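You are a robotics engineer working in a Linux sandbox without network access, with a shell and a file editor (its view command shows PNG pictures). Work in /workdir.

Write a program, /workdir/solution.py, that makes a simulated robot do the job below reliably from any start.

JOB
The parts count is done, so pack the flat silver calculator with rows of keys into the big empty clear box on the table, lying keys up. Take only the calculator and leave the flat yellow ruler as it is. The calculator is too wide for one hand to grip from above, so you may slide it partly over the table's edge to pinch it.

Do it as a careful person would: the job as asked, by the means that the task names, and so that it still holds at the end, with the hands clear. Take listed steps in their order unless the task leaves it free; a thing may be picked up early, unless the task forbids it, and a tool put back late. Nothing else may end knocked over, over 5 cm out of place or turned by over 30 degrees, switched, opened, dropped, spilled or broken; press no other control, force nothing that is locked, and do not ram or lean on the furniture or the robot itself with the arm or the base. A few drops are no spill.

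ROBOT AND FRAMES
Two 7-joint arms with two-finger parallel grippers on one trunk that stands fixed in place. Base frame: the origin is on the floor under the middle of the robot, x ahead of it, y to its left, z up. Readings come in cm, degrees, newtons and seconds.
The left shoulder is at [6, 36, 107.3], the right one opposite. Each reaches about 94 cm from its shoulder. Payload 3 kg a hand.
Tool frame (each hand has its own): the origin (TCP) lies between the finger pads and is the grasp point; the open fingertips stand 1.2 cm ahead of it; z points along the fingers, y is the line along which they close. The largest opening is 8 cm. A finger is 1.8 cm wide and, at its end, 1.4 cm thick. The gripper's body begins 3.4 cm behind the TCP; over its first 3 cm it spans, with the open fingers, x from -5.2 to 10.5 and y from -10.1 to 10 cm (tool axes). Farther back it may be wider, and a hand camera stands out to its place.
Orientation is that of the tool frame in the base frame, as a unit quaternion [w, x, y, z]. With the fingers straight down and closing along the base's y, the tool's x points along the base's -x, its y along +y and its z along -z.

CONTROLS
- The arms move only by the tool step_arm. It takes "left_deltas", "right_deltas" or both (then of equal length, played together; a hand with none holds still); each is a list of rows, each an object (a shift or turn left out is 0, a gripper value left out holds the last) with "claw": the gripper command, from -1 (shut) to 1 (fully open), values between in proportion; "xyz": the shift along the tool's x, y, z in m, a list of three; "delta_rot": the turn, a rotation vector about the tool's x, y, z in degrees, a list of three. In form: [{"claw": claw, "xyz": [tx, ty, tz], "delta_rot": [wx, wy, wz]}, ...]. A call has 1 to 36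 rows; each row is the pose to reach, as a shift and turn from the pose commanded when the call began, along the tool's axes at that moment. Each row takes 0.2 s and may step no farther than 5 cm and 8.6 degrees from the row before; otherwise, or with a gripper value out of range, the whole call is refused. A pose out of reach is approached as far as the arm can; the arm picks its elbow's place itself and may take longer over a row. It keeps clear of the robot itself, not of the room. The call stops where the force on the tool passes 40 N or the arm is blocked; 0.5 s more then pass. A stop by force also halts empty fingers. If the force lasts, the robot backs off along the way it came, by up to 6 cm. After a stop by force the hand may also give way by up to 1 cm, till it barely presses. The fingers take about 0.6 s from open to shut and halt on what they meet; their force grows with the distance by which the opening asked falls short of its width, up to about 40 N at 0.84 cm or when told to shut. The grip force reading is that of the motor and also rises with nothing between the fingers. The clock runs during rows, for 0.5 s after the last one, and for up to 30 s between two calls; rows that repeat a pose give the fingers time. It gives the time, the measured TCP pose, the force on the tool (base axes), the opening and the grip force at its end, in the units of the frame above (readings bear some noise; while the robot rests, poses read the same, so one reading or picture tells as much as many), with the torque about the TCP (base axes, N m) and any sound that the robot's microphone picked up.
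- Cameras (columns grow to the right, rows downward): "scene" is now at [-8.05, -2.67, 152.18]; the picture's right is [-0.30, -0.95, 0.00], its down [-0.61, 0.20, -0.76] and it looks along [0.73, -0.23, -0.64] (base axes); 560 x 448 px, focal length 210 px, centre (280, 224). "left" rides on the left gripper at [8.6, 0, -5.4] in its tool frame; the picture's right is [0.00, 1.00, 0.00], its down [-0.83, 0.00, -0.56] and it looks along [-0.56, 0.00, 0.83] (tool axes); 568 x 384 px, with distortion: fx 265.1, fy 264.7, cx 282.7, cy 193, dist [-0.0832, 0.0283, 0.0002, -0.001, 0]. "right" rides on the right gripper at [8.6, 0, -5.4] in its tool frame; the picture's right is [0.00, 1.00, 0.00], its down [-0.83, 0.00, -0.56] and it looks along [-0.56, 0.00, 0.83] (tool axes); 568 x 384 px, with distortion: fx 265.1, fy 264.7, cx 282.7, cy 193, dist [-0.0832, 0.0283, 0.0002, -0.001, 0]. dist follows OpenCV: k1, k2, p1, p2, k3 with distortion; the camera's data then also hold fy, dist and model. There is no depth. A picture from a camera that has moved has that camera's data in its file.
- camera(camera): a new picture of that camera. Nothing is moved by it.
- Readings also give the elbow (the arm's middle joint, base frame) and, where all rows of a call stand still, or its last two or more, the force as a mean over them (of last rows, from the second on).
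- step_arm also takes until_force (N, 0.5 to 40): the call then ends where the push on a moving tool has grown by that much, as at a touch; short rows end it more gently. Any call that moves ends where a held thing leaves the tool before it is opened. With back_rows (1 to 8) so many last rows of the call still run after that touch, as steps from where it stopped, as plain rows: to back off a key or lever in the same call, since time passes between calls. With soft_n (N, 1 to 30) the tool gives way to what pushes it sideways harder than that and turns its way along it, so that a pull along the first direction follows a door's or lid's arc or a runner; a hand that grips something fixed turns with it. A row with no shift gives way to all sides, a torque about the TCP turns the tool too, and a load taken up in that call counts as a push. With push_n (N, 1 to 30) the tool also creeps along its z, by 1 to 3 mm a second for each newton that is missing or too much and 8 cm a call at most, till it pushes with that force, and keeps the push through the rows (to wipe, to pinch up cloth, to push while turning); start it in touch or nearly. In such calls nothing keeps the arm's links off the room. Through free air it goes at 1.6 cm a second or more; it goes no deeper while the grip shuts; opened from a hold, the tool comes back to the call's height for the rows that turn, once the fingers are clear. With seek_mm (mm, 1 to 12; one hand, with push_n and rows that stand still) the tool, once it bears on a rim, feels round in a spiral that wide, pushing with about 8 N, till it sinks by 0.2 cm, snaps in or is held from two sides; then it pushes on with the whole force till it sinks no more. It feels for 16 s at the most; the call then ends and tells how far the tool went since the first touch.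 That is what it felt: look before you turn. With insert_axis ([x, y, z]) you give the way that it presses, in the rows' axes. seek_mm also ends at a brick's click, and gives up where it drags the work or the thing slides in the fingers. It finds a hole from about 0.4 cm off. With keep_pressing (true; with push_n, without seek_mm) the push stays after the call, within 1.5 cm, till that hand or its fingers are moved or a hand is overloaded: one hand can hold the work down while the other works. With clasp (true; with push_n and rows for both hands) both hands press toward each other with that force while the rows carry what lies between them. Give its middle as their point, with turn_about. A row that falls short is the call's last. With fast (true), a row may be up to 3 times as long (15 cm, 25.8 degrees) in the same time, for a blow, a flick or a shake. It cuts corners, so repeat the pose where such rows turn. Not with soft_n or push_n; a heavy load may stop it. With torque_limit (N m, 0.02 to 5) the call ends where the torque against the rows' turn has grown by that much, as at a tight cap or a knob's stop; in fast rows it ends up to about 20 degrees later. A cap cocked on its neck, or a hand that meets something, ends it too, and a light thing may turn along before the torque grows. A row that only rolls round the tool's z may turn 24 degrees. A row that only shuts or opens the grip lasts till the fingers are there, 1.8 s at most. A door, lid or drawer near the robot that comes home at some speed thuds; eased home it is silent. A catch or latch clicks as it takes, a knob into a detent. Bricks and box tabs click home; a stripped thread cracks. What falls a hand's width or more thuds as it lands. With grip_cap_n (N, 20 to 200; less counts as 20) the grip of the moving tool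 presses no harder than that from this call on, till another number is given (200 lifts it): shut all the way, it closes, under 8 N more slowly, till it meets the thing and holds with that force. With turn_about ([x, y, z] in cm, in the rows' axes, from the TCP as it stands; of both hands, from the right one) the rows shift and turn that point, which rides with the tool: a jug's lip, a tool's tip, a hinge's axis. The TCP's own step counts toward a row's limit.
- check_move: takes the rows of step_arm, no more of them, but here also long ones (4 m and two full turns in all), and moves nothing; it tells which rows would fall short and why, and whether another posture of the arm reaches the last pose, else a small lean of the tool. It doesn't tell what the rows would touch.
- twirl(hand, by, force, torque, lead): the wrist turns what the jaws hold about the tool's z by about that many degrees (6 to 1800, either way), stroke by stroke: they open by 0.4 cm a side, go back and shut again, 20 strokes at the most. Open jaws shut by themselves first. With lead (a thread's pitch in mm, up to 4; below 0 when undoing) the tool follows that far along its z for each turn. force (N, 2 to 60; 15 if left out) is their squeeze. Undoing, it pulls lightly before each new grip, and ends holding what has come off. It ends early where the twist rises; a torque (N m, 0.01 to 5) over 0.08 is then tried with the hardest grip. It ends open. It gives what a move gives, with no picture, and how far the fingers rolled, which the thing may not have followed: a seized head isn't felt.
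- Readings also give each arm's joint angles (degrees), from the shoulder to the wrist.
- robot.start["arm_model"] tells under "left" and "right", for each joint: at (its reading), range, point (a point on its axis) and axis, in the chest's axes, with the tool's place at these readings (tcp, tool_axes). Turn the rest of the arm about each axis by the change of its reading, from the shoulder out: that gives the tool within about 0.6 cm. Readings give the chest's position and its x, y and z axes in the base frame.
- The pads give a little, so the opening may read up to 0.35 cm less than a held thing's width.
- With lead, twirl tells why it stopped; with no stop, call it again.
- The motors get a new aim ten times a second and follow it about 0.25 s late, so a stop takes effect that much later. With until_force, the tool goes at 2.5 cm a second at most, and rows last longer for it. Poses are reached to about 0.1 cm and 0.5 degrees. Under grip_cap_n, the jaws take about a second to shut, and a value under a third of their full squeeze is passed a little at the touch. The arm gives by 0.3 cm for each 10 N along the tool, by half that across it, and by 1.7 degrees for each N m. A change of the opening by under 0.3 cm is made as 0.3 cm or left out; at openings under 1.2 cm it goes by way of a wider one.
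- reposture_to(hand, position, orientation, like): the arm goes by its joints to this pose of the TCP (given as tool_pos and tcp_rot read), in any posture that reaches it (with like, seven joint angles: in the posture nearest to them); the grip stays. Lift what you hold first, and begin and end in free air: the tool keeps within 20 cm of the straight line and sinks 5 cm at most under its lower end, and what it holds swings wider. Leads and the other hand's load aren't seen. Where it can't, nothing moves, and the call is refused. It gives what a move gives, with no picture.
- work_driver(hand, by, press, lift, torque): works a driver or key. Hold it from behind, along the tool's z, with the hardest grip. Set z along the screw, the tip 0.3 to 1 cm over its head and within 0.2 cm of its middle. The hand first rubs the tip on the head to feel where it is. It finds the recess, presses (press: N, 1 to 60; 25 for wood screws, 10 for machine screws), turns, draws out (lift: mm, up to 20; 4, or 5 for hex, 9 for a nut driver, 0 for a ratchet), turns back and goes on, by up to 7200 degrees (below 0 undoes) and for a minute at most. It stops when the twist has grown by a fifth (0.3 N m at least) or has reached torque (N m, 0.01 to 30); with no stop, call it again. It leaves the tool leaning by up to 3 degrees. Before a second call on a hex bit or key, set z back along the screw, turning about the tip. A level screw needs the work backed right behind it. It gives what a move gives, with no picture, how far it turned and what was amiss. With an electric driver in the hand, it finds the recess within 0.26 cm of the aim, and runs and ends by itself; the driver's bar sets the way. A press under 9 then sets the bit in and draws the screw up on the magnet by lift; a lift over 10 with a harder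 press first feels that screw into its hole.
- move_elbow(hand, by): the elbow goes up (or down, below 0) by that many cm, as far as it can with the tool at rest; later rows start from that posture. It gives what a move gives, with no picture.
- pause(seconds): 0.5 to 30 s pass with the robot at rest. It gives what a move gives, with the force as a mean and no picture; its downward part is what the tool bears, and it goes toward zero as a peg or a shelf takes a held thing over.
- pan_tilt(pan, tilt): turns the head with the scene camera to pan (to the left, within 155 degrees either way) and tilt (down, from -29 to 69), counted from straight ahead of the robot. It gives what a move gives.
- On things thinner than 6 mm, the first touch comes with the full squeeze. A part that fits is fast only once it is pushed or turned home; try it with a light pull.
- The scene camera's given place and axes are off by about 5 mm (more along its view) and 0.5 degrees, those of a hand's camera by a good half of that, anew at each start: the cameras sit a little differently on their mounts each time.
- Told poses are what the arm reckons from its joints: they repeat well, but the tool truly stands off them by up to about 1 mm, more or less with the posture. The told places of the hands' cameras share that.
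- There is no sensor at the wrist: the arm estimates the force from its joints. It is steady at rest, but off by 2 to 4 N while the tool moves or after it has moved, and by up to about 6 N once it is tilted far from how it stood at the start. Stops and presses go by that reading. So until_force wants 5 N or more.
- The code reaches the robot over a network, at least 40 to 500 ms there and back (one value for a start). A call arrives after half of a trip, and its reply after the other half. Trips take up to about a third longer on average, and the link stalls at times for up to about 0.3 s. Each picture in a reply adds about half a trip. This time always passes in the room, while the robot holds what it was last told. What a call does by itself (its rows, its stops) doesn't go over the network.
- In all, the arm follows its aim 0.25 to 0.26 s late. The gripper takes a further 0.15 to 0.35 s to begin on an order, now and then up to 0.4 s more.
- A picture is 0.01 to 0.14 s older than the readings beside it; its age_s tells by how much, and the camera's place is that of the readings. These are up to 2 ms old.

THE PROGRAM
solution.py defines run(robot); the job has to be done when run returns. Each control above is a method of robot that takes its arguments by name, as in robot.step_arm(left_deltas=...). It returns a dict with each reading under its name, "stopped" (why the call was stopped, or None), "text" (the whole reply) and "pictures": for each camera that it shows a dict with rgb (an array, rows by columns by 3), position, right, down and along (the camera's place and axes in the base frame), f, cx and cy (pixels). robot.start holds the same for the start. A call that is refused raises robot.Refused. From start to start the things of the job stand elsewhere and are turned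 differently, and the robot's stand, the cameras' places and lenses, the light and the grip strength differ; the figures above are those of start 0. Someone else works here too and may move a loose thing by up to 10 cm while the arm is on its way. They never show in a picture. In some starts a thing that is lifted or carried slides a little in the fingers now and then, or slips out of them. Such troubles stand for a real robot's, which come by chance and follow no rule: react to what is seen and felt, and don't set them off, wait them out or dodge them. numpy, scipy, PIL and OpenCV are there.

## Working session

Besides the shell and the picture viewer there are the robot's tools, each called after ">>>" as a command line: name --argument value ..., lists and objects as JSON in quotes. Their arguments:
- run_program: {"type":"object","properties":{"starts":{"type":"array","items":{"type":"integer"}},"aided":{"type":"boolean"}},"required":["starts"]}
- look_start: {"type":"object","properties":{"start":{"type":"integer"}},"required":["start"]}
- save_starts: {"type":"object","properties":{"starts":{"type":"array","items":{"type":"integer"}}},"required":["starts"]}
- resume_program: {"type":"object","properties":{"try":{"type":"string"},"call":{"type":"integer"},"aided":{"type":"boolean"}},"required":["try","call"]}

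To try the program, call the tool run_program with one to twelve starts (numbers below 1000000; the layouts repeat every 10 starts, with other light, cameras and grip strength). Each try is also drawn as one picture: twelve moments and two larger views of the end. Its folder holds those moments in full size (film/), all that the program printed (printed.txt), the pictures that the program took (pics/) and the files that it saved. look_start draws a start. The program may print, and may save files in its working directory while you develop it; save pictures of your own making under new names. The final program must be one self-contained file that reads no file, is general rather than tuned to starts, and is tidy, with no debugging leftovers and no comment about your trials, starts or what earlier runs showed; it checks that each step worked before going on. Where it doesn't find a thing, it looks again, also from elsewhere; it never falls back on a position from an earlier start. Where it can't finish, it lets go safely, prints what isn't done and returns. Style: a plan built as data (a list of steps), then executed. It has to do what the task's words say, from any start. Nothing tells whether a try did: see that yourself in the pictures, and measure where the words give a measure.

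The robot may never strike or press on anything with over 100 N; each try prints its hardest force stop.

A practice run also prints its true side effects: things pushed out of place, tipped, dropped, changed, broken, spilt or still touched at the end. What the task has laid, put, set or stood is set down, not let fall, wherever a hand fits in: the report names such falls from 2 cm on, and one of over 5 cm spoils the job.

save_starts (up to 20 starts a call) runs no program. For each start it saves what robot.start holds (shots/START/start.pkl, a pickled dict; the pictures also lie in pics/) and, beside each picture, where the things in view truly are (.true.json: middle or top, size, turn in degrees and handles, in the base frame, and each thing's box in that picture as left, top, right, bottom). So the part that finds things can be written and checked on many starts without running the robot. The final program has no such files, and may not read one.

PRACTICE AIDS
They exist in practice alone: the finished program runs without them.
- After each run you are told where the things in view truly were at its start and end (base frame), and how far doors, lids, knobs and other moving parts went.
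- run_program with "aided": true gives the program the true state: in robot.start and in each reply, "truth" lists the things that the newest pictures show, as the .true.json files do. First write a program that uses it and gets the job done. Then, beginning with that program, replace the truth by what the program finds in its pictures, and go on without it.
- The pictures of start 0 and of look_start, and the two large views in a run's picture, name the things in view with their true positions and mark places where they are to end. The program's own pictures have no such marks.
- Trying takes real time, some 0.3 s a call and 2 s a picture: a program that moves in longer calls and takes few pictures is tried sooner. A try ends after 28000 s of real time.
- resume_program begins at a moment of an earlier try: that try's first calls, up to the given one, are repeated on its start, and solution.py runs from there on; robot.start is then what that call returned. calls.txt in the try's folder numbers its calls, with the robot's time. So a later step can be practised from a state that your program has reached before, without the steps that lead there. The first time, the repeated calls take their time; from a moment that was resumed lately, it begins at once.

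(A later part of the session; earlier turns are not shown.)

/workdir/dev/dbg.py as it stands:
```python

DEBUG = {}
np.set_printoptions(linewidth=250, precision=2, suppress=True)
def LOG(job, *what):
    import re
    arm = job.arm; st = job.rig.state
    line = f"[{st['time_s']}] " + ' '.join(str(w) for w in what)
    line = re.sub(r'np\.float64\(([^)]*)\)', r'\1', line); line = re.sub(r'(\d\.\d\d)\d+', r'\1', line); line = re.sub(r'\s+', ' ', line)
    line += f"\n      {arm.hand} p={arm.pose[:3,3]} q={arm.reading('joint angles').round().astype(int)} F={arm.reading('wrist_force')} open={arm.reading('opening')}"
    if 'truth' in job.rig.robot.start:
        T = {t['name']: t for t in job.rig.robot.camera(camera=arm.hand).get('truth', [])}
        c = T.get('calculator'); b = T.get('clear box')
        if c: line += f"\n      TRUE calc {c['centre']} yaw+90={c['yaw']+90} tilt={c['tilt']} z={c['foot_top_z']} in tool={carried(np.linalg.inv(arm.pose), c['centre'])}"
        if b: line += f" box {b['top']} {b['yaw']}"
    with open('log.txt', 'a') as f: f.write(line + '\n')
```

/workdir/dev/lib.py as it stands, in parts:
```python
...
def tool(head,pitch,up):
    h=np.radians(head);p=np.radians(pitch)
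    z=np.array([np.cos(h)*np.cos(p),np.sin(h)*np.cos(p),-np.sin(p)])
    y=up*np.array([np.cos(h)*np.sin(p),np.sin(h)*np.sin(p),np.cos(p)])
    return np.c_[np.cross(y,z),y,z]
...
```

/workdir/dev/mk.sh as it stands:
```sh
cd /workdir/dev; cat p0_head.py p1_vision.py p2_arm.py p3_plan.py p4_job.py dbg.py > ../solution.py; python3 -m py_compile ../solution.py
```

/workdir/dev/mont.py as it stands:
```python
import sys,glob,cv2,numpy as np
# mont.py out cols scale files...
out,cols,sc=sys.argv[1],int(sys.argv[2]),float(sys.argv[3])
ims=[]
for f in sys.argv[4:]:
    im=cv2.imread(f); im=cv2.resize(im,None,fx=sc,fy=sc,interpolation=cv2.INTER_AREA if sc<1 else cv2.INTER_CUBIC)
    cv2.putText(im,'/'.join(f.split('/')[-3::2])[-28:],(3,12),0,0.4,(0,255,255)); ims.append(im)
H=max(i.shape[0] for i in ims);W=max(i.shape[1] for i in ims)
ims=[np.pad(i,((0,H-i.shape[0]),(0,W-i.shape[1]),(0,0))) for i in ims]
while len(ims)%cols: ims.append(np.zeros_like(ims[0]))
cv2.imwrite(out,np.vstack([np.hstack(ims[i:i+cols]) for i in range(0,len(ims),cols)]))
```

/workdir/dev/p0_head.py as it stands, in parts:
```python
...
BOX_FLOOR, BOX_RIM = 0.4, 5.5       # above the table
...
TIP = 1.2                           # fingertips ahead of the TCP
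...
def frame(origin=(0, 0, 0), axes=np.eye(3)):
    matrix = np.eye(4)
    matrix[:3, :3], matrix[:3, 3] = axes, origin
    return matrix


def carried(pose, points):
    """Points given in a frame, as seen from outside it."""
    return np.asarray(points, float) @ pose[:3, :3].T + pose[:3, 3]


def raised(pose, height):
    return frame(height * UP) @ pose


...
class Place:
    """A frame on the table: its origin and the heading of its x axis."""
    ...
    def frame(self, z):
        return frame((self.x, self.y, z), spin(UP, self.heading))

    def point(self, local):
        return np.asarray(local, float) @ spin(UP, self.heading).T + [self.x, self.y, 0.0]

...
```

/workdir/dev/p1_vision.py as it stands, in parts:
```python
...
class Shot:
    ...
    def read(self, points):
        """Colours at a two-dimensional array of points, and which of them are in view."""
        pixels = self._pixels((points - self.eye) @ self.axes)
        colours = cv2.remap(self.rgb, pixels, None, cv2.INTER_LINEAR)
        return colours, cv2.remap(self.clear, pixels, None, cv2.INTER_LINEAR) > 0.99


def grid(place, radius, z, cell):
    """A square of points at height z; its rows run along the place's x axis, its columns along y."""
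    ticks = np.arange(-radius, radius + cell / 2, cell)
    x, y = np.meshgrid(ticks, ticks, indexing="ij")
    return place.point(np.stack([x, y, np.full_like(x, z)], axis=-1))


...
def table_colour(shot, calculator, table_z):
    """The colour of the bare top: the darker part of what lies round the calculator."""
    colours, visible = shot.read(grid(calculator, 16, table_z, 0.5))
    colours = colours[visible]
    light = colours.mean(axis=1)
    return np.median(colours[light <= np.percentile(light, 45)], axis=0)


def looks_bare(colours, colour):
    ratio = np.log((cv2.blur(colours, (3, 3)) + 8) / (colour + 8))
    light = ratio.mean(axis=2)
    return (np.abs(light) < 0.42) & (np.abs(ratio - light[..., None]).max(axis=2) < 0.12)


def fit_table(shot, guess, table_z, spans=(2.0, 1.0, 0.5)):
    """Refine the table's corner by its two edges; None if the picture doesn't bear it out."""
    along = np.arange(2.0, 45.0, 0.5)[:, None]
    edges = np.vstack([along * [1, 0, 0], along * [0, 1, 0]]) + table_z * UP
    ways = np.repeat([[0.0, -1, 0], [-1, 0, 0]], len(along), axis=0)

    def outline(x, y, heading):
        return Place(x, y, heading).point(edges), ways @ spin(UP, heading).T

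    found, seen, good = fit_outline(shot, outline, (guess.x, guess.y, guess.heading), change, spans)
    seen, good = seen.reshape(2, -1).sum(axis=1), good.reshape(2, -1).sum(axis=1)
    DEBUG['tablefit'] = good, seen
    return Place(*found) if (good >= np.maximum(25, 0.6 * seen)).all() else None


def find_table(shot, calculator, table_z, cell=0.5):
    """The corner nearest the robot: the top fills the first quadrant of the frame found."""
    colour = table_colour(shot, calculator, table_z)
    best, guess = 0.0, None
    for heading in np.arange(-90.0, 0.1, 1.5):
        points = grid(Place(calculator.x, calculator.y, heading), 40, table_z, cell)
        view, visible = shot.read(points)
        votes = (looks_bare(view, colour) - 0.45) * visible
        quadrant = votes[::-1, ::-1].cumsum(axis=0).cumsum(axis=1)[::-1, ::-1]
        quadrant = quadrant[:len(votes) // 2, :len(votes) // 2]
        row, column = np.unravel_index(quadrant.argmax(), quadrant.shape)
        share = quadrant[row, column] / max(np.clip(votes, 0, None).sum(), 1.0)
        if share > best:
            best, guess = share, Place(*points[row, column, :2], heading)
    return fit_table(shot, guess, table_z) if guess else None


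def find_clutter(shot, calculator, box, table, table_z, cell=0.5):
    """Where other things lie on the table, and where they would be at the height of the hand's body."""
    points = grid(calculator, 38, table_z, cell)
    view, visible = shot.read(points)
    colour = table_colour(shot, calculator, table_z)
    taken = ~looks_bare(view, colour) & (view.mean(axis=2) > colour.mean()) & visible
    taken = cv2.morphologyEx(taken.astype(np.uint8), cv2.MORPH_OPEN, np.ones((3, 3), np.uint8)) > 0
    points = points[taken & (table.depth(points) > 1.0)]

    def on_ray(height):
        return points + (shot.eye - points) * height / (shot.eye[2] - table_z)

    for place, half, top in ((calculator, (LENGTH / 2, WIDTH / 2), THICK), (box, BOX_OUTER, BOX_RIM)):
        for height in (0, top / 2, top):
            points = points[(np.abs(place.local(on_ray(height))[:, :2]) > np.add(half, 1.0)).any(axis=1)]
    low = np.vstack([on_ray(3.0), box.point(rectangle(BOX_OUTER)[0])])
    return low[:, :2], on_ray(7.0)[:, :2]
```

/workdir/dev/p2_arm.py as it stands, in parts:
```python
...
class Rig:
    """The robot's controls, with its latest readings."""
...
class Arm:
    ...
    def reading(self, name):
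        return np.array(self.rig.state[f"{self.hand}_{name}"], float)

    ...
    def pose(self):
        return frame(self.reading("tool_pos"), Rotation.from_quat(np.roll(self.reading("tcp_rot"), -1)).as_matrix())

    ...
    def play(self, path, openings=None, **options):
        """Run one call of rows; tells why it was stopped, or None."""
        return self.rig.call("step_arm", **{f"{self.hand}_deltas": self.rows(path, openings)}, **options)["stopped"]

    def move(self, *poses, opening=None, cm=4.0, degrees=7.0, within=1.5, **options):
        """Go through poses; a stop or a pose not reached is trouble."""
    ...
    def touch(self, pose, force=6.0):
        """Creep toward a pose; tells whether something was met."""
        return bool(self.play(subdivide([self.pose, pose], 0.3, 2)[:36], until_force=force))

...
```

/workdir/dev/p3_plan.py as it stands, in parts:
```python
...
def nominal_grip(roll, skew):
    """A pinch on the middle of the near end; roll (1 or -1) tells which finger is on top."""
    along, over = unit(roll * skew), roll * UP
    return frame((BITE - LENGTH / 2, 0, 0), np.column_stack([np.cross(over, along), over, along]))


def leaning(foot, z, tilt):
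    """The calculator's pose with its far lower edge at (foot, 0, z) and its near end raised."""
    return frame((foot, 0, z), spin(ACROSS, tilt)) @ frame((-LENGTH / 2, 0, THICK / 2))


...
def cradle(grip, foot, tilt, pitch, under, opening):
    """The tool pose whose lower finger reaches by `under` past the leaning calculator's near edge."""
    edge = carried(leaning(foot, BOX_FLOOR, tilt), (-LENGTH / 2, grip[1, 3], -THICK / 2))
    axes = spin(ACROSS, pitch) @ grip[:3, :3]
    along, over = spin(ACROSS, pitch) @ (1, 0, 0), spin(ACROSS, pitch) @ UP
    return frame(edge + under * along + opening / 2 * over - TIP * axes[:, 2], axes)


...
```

View /workdir/dev/m.png

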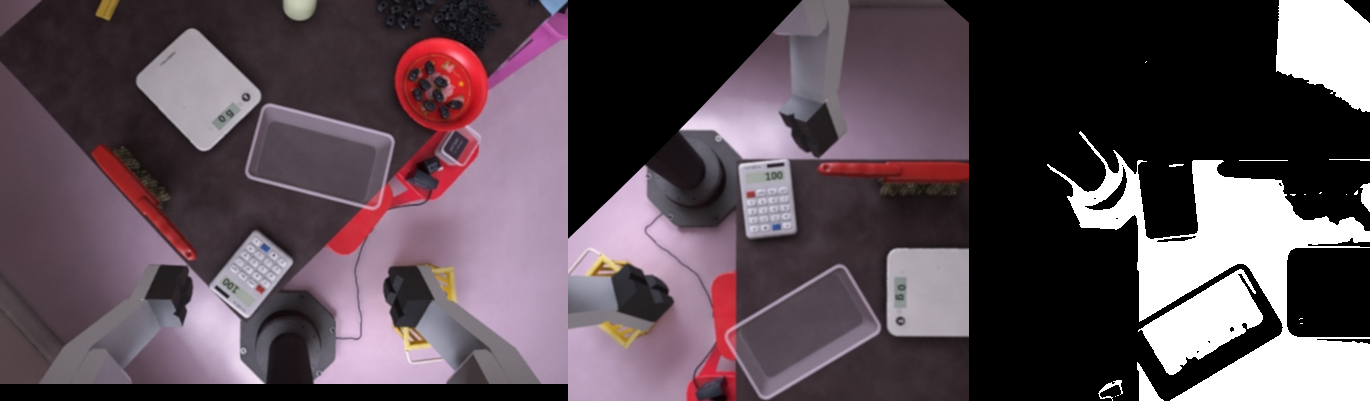

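```bash
cd /workdir/dev; python3 - <<'E'
s=open('p1_vision.py').read()
a=s.index('def find_table('); b=s.index('def find_clutter(')
s=s[:a]+'''def find_table(shot, calculator, table_z, cell=0.5):
    """The corner nearest the robot: the top fills the first quadrant of the frame found."""
    colour = table_colour(shot, calculator, table_z)
    radius, ahead = 50, 15
    behind = int((radius - ahead - 1) / cell)
    best, guess = 0.0, None
    for heading in np.arange(-80.0, -9.0, 1.0):
        middle = Place(calculator.x, calculator.y, heading).point((ahead, ahead, 0))
        points = grid(Place(middle[0], middle[1], heading), radius, table_z, cell)
        view, visible = shot.read(points)
        bare, light = looks_bare(view, colour), np.log(view + 10)
        lengths = []
        for axis in (0, 1):
            step = np.linalg.norm(np.roll(light, 1, axis) - np.roll(light, -1, axis), axis=2)
            edge = np.clip((step - 0.1) / 0.4, 0, 1) * (0.4 + 0.6 * np.roll(bare, -2, axis))
            edge *= np.roll(visible, 2, axis) & np.roll(visible, -2, axis) & ~np.roll(bare, 2, axis)
            lengths.append(np.flip(np.flip(edge, 1 - axis).cumsum(axis=1 - axis), 1 - axis))
        score = np.sqrt(lengths).sum(axis=0)[:behind, :behind]
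        row, column = np.unravel_index(score.argmax(), score.shape)
        if score[row, column] > best:
            best, guess = score[row, column], Place(*points[row, column, :2], heading)
    return fit_table(shot, guess, table_z) if guess else None


'''+s[b:]
s=s.replace("def fit_table(shot, guess, table_z, spans=(2.0, 1.0, 0.5)):","def fit_table(shot, guess, table_z, spans=(1.0, 0.6, 0.4)):")
s=s.replace("along = np.arange(2.0, 45.0, 0.5)[:, None]","along = np.arange(2.0, 60.0, 0.5)[:, None]")
s=s.replace("np.maximum(25, 0.6 * seen)","np.maximum(25, 0.5 * seen)")
open('p1_vision.py','w').write(s)
E
python3 tv.py ../runs/005_start2 ../runs/004_start0 ../runs/004_start1 | grep table | cut -d'|' -f3; sh mk.sh
```

```text
 table [ 89  95 116 103] 39.48 10.60 -45.2 4.4s
 table [90 73 99 73] 49.85 6.92 -45.5 4.4s
 table [65 61 71 61] 49.92 6.94 -45.5 4.5s
 table [60 16 69 43] None 4.3s
 table [105 116 116 116] 49.54 7.03 -45.0 4.4s
 table [101  53 108  53] 49.55 7.11 -45.1 4.3s
 table [ 89  18 116  33] None 4.3s
 table [ 96  89 104  89] 42.72 7.02 -44.9 4.2s
 table [46 55 55 56] 42.65 7.07 -44.9 4.3s
 table [102 116 116 116] 42.76 7.05 -45.3 4.3s
 table [87 90 97 91] 42.65 7.05 -45.3 4.4s
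 table [112 100 116 116] 42.23 6.67 -45.2 4.6s
```

>>> run_program --starts '[2]' --aided true

```text
start 2: the program ran to its end; ended at 72 s after 61 calls; force stops 0; side effects: none; picture: runs/006_start2/film.png
truly, at the start (base frame, cm): calculator middle [49.6, 9.2, 76.0], turned 51.0 degrees; clear box top [72.1, -3.7, 75.4], turned 76.0 degrees; ruler middle [118.3, 37.4, 75.1], turned 159.0 degrees; hand brush middle [63.5, 28.5, 78.9], turned 45.0 degrees; finished cord lock middle [82.6, -30.3, 76.0], turned 114.0 degrees; finished cord lock middle [83.9, -27.3, 76.0], turned 143.0 degrees; kitchen scale middle [86.8, 20.7, 75.9], turned -45.0 degrees; big clear box middle [72.1, -3.7, 77.7], turned 76.0 degrees; kitchen scale tare button middle [84.6, 10.7, 76.9], slid to -0.0 (shut 0.0, open 0.2); cord lock button middle [84.5, -32.2, 76.0], slid to -0.0 (shut 0.0, open 0.4); finished cord lock middle [84.4, -33.0, 76.0], turned 171.0 degrees; cord lock button middle [85.8, -25.0, 76.0], slid to -0.0 (shut 0.0, open 0.4); finished cord lock middle [86.0, -29.2, 76.0], turned 120.0 degrees; finished cord lock middle [86.5, -24.6, 76.0], turned -63.0 degrees; finished cord lock middle [88.4, -26.4, 76.0], turned 131.0 degrees; cord lock button middle [89.0, -25.9, 76.0], slid to -0.0 (shut 0.0, open 0.4)
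truly, at the end (base frame, cm): calculator middle [71.1, -7.7, 76.4], turned -15.0 degrees; clear box top [72.1, -3.7, 75.4], turned 76.0 degrees; ruler middle [118.3, 37.4, 75.1], turned 159.0 degrees; big clear box middle [72.1, -3.7, 77.7], turned 76.0 degrees; kitchen scale tare button middle [84.6, 10.7, 76.9], slid to -0.0 (shut 0.0, open 0.2); kitchen scale middle [86.8, 20.7, 75.9], turned -45.0 degrees; hand brush middle [63.5, 28.5, 78.9], turned 45.0 degrees; green drinking bottle middle [106.1, 0.0, 84.9], turned -45.0 degrees; finished cord lock middle [86.5, -24.6, 76.0], turned -63.0 degrees; finished cord lock middle [90.5, -23.9, 76.0], turned 57.0 degrees; finished cord lock middle [83.9, -27.3, 76.0], turned 143.0 degrees; finished cord lock middle [88.4, -26.4, 76.0], turned 131.0 degrees; finished cord lock middle [86.0, -29.2, 76.0], turned 120.0 degrees; finished cord lock middle [82.6, -30.3, 76.0], turned 114.0 degrees; finished cord lock middle [92.1, -27.6, 76.0], turned 108.0 degrees; red plate middle [88.4, -29.6, 76.1], turned -45.0 degrees
truly, parts that move: kitchen scale tare button slides from 0 (shut) to 2 (open) mm: -0 at the start, -0 to -0 on the way, -0 at the end; cord lock button slides from 0 (shut) to 4 (open) mm: -0 at the start, -0 to -0 on the way, -0 at the end
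```

```bash
cd /workdir/runs/006_start2; ls . pics | grep -v json | tr '\n' ' '; cut -c1-260 log.txt
```

```text
.: calls.txt film film.png log.txt pics printed.txt solution.py  pics: 000_left.png 000_right.png 000_scene.png 004_right.png 005_right.png 006_right.png 012_left.png 013_left.png 017_left.png 018_left.png 024_left.png 025_left.png 030_left.png 032_left.png 035_left.png 036_left.png 038_left.png 039_left.png 042_left.png 043_left.png 046_left.png 047_left.png 050_left.png 051_left.png 053_left.png 054_left.png 056_left.png 057_left.png 059_left.png 061_left.png 063_left.png 064_left.png 066_left.png 067_left.png 069_left.png 072_left.png [5.7] survey Place(x=49.85, y=9.30, heading=141.32) Place(x=72.20, y=-3.87, heading=76.00) Place(x=39.48, y=10.64, heading=-45.17)
      right p=[ 59.37   3.02 118.52] q=[  19    3   22  108  -35   44 -120] F=[-1.5 -0.7  1.5] open=8.0
      TRUE calc [49.6, 9.2, 76.0] yaw+90=141.0 tilt=0 z=[75.0, 77.0] in tool=[-33.44  -6.03  28.05] box [72.1, -3.7, 75.4] 76.0
[5.7] method Method(hand='left', grip=array([[ 0. , 0. , 1. , -5.85], [ 1. , 0. , 0. , 0. ], [ 0. , 1. , 0. , 0. ], [ 0. , 0. , 0. , 1. ]]), pitch=66, goal=Place(x=54.76, y=-0.95, heading=44.82), box_heading=-103.99, posture=array([120.36, 70.98, -69.23, 98.64
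      right p=[ 59.37   3.02 118.52] q=[  19    3   22  108  -35   44 -120] F=[-1.5 -0.7  1.5] open=8.0
      TRUE calc [49.6, 9.2, 76.0] yaw+90=141.0 tilt=0 z=[75.0, 77.0] in tool=[-33.44  -6.03  28.05] box [72.1, -3.7, 75.4] 76.0
[20.2] hover Place(x=49.67, y=9.63, heading=322.47)
      left p=[54.53  5.53 86.2 ] q=[ 18  23  14 122  -9  36   0] F=[ 0.2  0.9 -0.8] open=6.99
      TRUE calc [49.6, 9.2, 76.0] yaw+90=141.0 tilt=0 z=[75.0, 77.0] in tool=[ 6.15 -0.18 10.2 ] box [72.1, -3.7, 75.4] 76.0
[24.0] touch 74.36 Place(x=50.08, y=9.45, heading=319.21)
      left p=[54.43  5.57 77.56] q=[ 20  34  11 121 -14  27   3] F=[-0.2  0.5  1. ] open=6.99
      TRUE calc [49.7, 9.2, 76.0] yaw+90=141.0 tilt=0 z=[75.0, 77.0] in tool=[ 5.96 -0.11  1.56] box [72.1, -3.7, 75.4] 76.0
[33.7] slid Place(x=54.30, y=-0.45, heading=401.84) Place(x=54.76, y=-0.95, heading=404.82)
      left p=[56.05  0.31 97.65] q=[ 42  17  -7 111   2  52  79] F=[-0.4  0.3 -0.5] open=6.99
      TRUE calc [54.4, -0.9, 76.0] yaw+90=222.0 tilt=0 z=[75.0, 77.0] in tool=[ 2.18  0.38 21.63] box [72.1, -3.7, 75.4] 76.0
[44.3] pinched
      left p=[49.96 -4.39 75.69] q=[ 99  78 -44  91 -37  71  49] F=[-1.7 -0.9 11.3] open=1.95
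      TRUE calc [54.4, -0.9, 76.3] yaw+90=222.0 tilt=6 z=[74.6, 78.0] in tool=[-0.36  0.54  5.64] box [72.1, -3.7, 75.4] 76.0
[48.7] lifted
      left p=[54.11 -0.61 93.55] q=[ 85  27 -43 116 -30  46  20] F=[-0.8 -0.9 -0.7] open=1.91
      TRUE calc [57.2, 1.7, 89.4] yaw+90=222.0 tilt=48 z=[83.3, 95.5] in tool=[-0.37  0.33  5.64] box [72.1, -3.7, 75.4] 76.0
[55.4] hover None
      left p=[72.48 -2.86 93.3 ] q=[ -21   80   77   74  -38   58 -157] F=[ 0.7  0.9 -1. ] open=1.91
      TRUE calc [71.2, -6.7, 89.3] yaw+90=77.0 tilt=45 z=[83.4, 95.1] in tool=[-0.32  0.31  5.67] box [72.1, -3.7, 75.4] 76.0
[59.8] stood True -0.00
      left p=[72.5  -2.8  85.16] q=[ -19   85   72   72  -38   55 -162] F=[0.2 0.9 0.1] open=1.93
      TRUE calc [71.1, -6.7, 81.2] yaw+90=76.0 tilt=45 z=[75.4, 87.0] in tool=[-0.38  0.39  5.71] box [72.1, -3.7, 75.4] 76.0
[61.6] lower 5 None
      left p=[71.96 -4.69 86.81] q=[ -17   84   72   72  -39   54 -159] F=[ 0.8  0.3 -0.8] open=6.99
      TRUE calc [70.9, -7.4, 81.0] yaw+90=76.0 tilt=42 z=[75.4, 86.6] in tool=[-0.39 -1.69  6.26] box [72.1, -3.7, 75.4] 76.0
[62.9] lower 8 None
      left p=[72.23 -3.97 87.64] q=[ -16   80   71   72  -40   56 -157] F=[ 1.   0.7 -1.2] open=6.99
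      TRUE calc [70.9, -7.5, 80.9] yaw+90=76.0 tilt=41 z=[75.4, 86.5] in tool=[-0.42 -0.97  7.65] box [72.1, -3.7, 75.4] 76.0
[64.6] lower 13 None
      left p=[72.73 -1.9  84.92] q=[ -16   79   67   72  -42   56 -156] F=[ 0.4 -0.8 -0.4] open=6.97
      TRUE calc [71.1, -7.7, 76.4] yaw+90=75.0 tilt=0 z=[75.4, 77.4] in tool=[-0.21  0.85 10.4 ] box [72.1, -3.7, 75.4] 76.0
[66.5] lower 19 None
      left p=[73.08 -0.29 81.18] q=[ -14   79   62   70  -45   56 -155] F=[ 0.3  0.3 -0.9] open=6.97
      TRUE calc [71.1, -7.7, 76.4] yaw+90=75.0 tilt=0 z=[75.4, 77.4] in tool=[-0.1   5.05  7.49] box [72.1, -3.7, 75.4] 76.0
[67.7] lower 21 None
      left p=[73.13  0.16 81.04] q=[ -14   79   62   71  -45   56 -155] F=[-0.1  0.8 -1.8] open=6.97
      TRUE calc [71.1, -7.7, 76.4] yaw+90=75.0 tilt=0 z=[75.4, 77.4] in tool=[-0.04  5.52  7.55] box [72.1, -3.7, 75.4] 76.0
[68.8] lower 23 None
      left p=[73.37  0.63 80.93] q=[ -15   78   62   71  -46   56 -155] F=[-1.4 -0.1 -1. ] open=6.97
      TRUE calc [71.1, -7.7, 76.4] yaw+90=75.0 tilt=0 z=[75.4, 77.4] in tool=[-0.29  6.05  7.64] box [72.1, -3.7, 75.4] 76.0
[70.5] away
      left p=[74.04  3.44 87.33] q=[ -19   74   66   74  -44   61 -156] F=[ 0.4  0.6 -0.6] open=6.97
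      TRUE calc [71.1, -7.7, 76.4] yaw+90=75.0 tilt=0 z=[75.4, 77.4] in tool=[-0.1   6.08 14.67] box [72.1, -3.7, 75.4] 76.0
```

View /workdir/runs/006_start2/film.png

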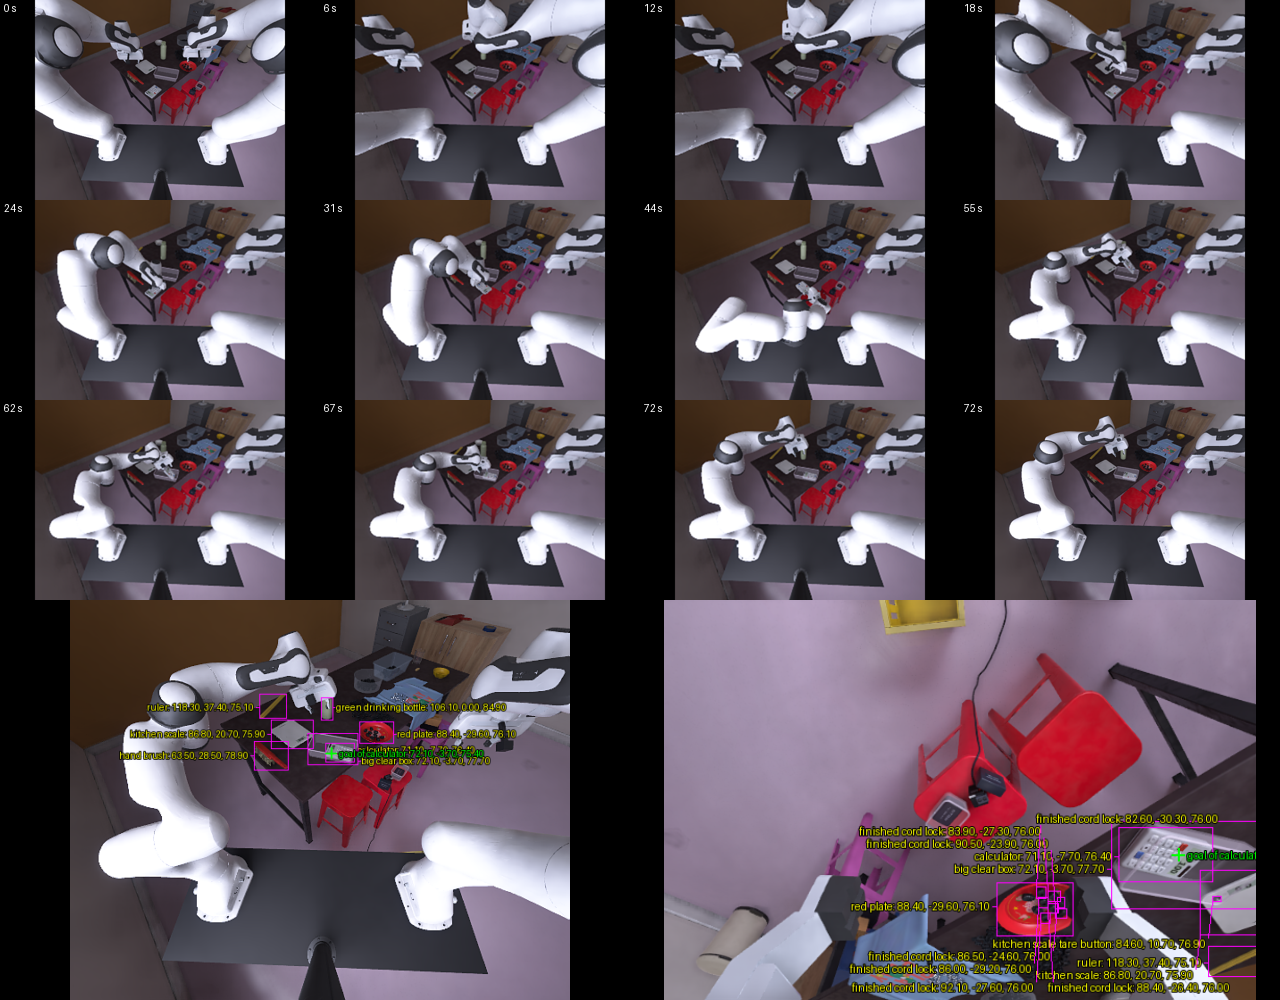

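```bash
cd /workdir/dev; P=../runs/006_start2/pics; python3 mont.py m.png 3 1 $P/017_left.png $P/030_left.png $P/035_left.png $P/042_left.png $P/046_left.png $P/056_left.png
```

```text
(no output)
```

View /workdir/dev/m.png

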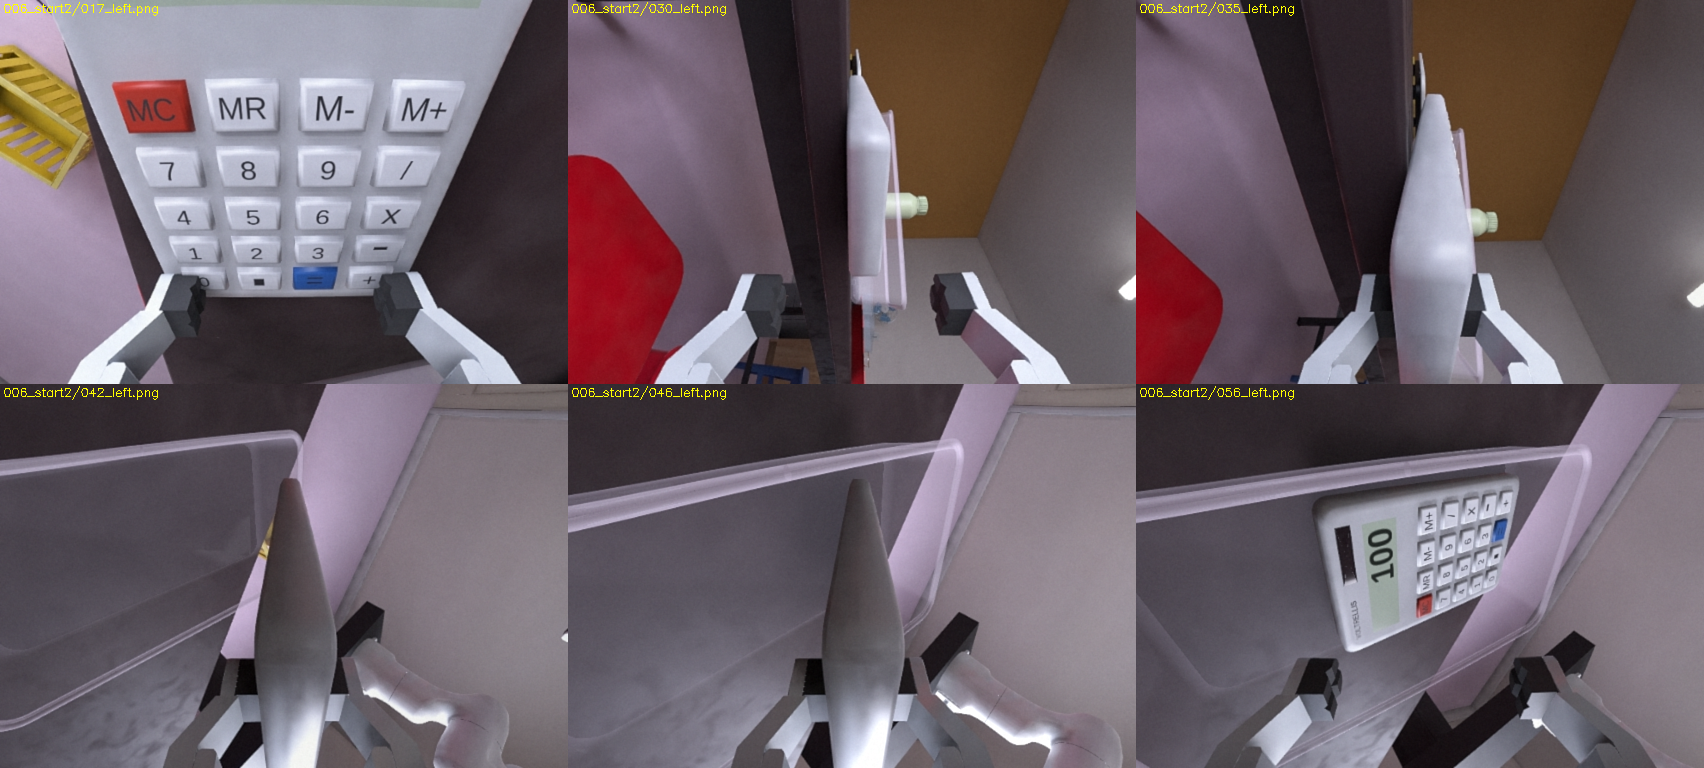

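```bash
cd /workdir/dev; sed -n 28,42p ../runs/006_start2/calls.txt | tr '\n' ';'; cat > e4.py <<'E'
def run(robot):
    rig=Rig(robot); arm=rig.arms['left']; base=Place(72.1,-3.7,-104).frame(75); back=np.linalg.inv(base)
    grip=nominal_grip(1,0)
    def show(tag):
        T={t['name']:t for t in robot.camera(camera='left')['truth']}; c=T['calculator']
        m=carried(back,c['centre']); a=np.radians(c['tilt']); tool=back@arm.pose
        foot=m[0]+7.25*np.cos(a)-np.sin(a); tip=carried(tool,(0,-arm.reading('opening')/2,TIP))
        e=np.array([foot-14.5*np.cos(a),0,0.4+14.5*np.sin(a)])
        with open('log.txt','a') as f: print(tag,'tilt',c['tilt'],'foot %.1f'%foot,'tip',tip,'under %.1f'%((tip-e)@tool[:3,2]),'box',T['clear box']['top'][:2],file=f)
    foot=6.5; t0=48
    stand=leaning(foot,BOX_FLOOR,t0)@grip
    arm.move(base@raised(stand,1.5),cm=1); arm.touch(base@raised(stand,-0.6),5); show('stood')
    arm.play([arm.pose]*8,np.linspace(2.4,7,8)); show('open')
    t1=t0-10; end=ENDT
    for s0,s1 in zip(np.linspace(0,1,7),np.linspace(0,1,7)[1:]):
        arm.play([base@cradle(grip,foot,t1+s*(end-t1),t0+s*(PITCH-t0),2.4+min(1,2*s)*(UNDER-2.4),7) for s in np.linspace(s0,s1,3)[1:]]); show('low')
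    for k in range(4):
        arm.move(base@frame((-0.4,0,0))@back@arm.pose,cm=0.2); show('back')
    arm.move(arm.pose@frame((0,0,-7)),cm=1); show('away')
E
(cat p0_head.py p1_vision.py p2_arm.py p3_plan.py dbg.py e4.py; echo "PITCH,UNDER,ENDT=74,1.7,17") > ../solution.py
```

```text
28 44.4 s camera;29 44.5 s camera;30 48.7 s step_arm;31 48.8 s camera;32 48.8 s camera;33 55.4 s step_arm;34 55.5 s camera;35 55.6 s camera;36 57.7 s step_arm;37 59.8 s step_arm;38 59.9 s camera;39 60.0 s camera;40 61.6 s step_arm;41 61.6 s camera;42 61.7 s camera;
```

```bash
cd /workdir; ls; ls dev runs; wc -l dev/*.py; cat dev/mk.sh; cat dev/p0_head.py
```

```text
__pycache__
dev
pics
runs
shots
solution.py
start0
dev:
common.py
dbg.py
e1.py
e2.py
e3.py
e4.py
face.py
feas.py
kin.py
lib.py
lib2.py
m.png
m0.png
m2.png
m4.png
m6.png
m8.png
mk.sh
mont.py
p0_head.py
p1_vision.py
p2_arm.py
p3_plan.py
p4_job.py
rim.py
summ.py
tb.py
tops.png
tops.py
tp.py
tv.py

runs:
002_start1
003_start9
004_start0
004_start1
005_start2
006_start2
   29 dev/common.py
   15 dev/dbg.py
   25 dev/e1.py
   36 dev/e2.py
   17 dev/e3.py
   19 dev/e4.py
   14 dev/face.py
   31 dev/feas.py
   41 dev/kin.py
   49 dev/lib.py
   24 dev/lib2.py
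   11 dev/mont.py
  159 dev/p0_head.py
  260 dev/p1_vision.py
  158 dev/p2_arm.py
  206 dev/p3_plan.py
   94 dev/p4_job.py
   10 dev/rim.py
   21 dev/summ.py
    6 dev/tb.py
   10 dev/tops.py
   22 dev/tp.py
   21 dev/tv.py
 1278 total
cd /workdir/dev; cat p0_head.py p1_vision.py p2_arm.py p3_plan.py p4_job.py dbg.py > ../solution.py; python3 -m py_compile ../solution.py
"""Pack the calculator into the clear box, keys up.

One hand slides the calculator partly over the table's edge, pinches the free
end, stands the far end on the box's floor and lowers the near end on its lower
finger. Lengths are in cm and angles in degrees, in the robot's base frame.
"""
from dataclasses import dataclass
from itertools import product

import cv2
import numpy as np
from scipy.ndimage import gaussian_filter1d
from scipy.spatial import cKDTree
from scipy.spatial.transform import Rotation

# The things of the job.
TABLE_Z = 75.0                      # first guess, corrected by touch
LENGTH, WIDTH, THICK = 14.5, 10.0, 2.0
BOX_INNER = np.array([11.7, 6.2])   # half sizes: the hollow,
BOX_LIP = np.array([12.65, 7.1])    # the middle of the rim,
BOX_OUTER = np.array([12.9, 7.4])   # and its outside
BOX_FLOOR, BOX_RIM = 0.4, 5.5       # above the table

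# The hand, in its tool frame.
TIP = 1.2                           # fingertips ahead of the TCP
PALM = 3.4                          # body behind the TCP
HAND_CAMERA_AT = np.array([8.6, 0.0, -5.4])
HAND_CAMERA_AXES = np.array([[0, 1, 0], [-0.829, 0, -0.559], [-0.559, 0, 0.829]]).T

# How the job is done.
OVERHANG = 4.6                      # of the calculator over the table's edge
BITE = 1.4                          # from its free end to the TCP
PRESS_AT = 5.9                      # from its middle to the fingers that slide it
PRESS_FORCE = 12.0
PRESS_OPENING = 7.0
CRADLE_OPENING = 7.0                # while the near end rides down on the lower finger

UP = np.array([0.0, 0.0, 1.0])
ACROSS = np.array([0.0, 1.0, 0.0])
SIDE = {"left": 1, "right": -1}


# ---------------------------------------------------------------- geometry

def unit(heading):
    return np.array([np.cos(np.radians(heading)), np.sin(np.radians(heading)), 0.0])


def wrap(angle, period=360):
    return (angle + period / 2) % period - period / 2


def spin(axis, angle):
    """Rotation matrix about a unit axis."""
    x, y, z = axis
    k = np.array([[0, -z, y], [z, 0, -x], [-y, x, 0]])
    return np.eye(3) + np.sin(np.radians(angle)) * k + (1 - np.cos(np.radians(angle))) * k @ k


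def rotvec(matrix):
    return Rotation.from_matrix(matrix).as_rotvec(degrees=True)


def at_height(point, z):
    return np.array([point[0], point[1], z])


def frame(origin=(0, 0, 0), axes=np.eye(3)):
    matrix = np.eye(4)
    matrix[:3, :3], matrix[:3, 3] = axes, origin
    return matrix


def carried(pose, points):
    """Points given in a frame, as seen from outside it."""
    return np.asarray(points, float) @ pose[:3, :3].T + pose[:3, 3]


def raised(pose, height):
    return frame(height * UP) @ pose


def between(first, last, share):
    turn = Rotation.from_rotvec(share * rotvec(first[:3, :3].T @ last[:3, :3]), degrees=True)
    return frame(first[:3, 3] + share * (last[:3, 3] - first[:3, 3]), first[:3, :3] @ turn.as_matrix())


def apart(first, last):
    """The distance and the angle between two poses."""
    return (np.linalg.norm(last[:3, 3] - first[:3, 3]),
            np.linalg.norm(rotvec(first[:3, :3].T @ last[:3, :3])))


def subdivide(poses, cm, degrees):
    """Poses after the first one, evenly spaced along the way through all of them."""
    legs = [max(*np.divide(apart(a, b), (cm, degrees)), 1e-6) for a, b in zip(poses, poses[1:])]
    marks = np.concatenate([[0.0], np.cumsum(legs)])
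    path = []
    for mark in np.linspace(0, marks[-1], int(np.ceil(marks[-1])) + 1)[1:]:
        leg = min(np.searchsorted(marks, mark) - 1, len(legs) - 1)
        path.append(between(poses[leg], poses[leg + 1], (mark - marks[leg]) / legs[leg]))
    return path


def fingers_down(point, heading):
    """The hand's camera rides behind the fingers and looks along the heading."""
    return frame(point, spin(UP, heading) @ np.diag([-1.0, 1.0, -1.0]))


def camera_pose(eye, target, heading):
    """The tool pose that aims its camera at a target, the picture's top toward the heading."""
    along = np.subtract(target, eye) / np.linalg.norm(np.subtract(target, eye))
    right = np.cross(along, unit(heading))
    right /= np.linalg.norm(right)
    axes = np.column_stack([right, np.cross(along, right), along]) @ HAND_CAMERA_AXES.T
    axes = Rotation.from_matrix(axes).as_matrix()
    return frame(eye - axes @ HAND_CAMERA_AT, axes)


def rectangle(half, corner=0.0, step=0.5):
    """Points along the straight parts of a rectangle's sides, and their outward normals."""
    points, normals = [], []
    for axis, sign in product((0, 1), (1, -1)):
        span = half[1 - axis] - corner
        for along in np.linspace(-span, span, int(2 * span / step) + 1):
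            point, normal = np.zeros(3), np.zeros(3)
            point[axis], point[1 - axis], normal[axis] = sign * half[axis], along, sign
            points.append(point)
            normals.append(normal)
    return np.array(points), np.array(normals)


@dataclass
class Place:
    """A frame on the table: its origin and the heading of its x axis."""
    x: float
    y: float
    heading: float

    def frame(self, z):
        return frame((self.x, self.y, z), spin(UP, self.heading))

    def point(self, local):
        return np.asarray(local, float) @ spin(UP, self.heading).T + [self.x, self.y, 0.0]

    def local(self, point):
        return (np.asarray(point, float) - [self.x, self.y, 0.0]) @ spin(UP, self.heading)

    def facing(self, heading):
        """The same oblong, counted from the end that points nearest to this heading."""
        return Place(self.x, self.y, heading + wrap(self.heading - heading, 180))

    def distance(self, other):
        return float(np.hypot(self.x - other.x, self.y - other.y))

    def depth(self, points):
        """For the table's corner: how far points lie inside both edges."""
        return self.local(points)[..., :2].min(axis=-1)
```

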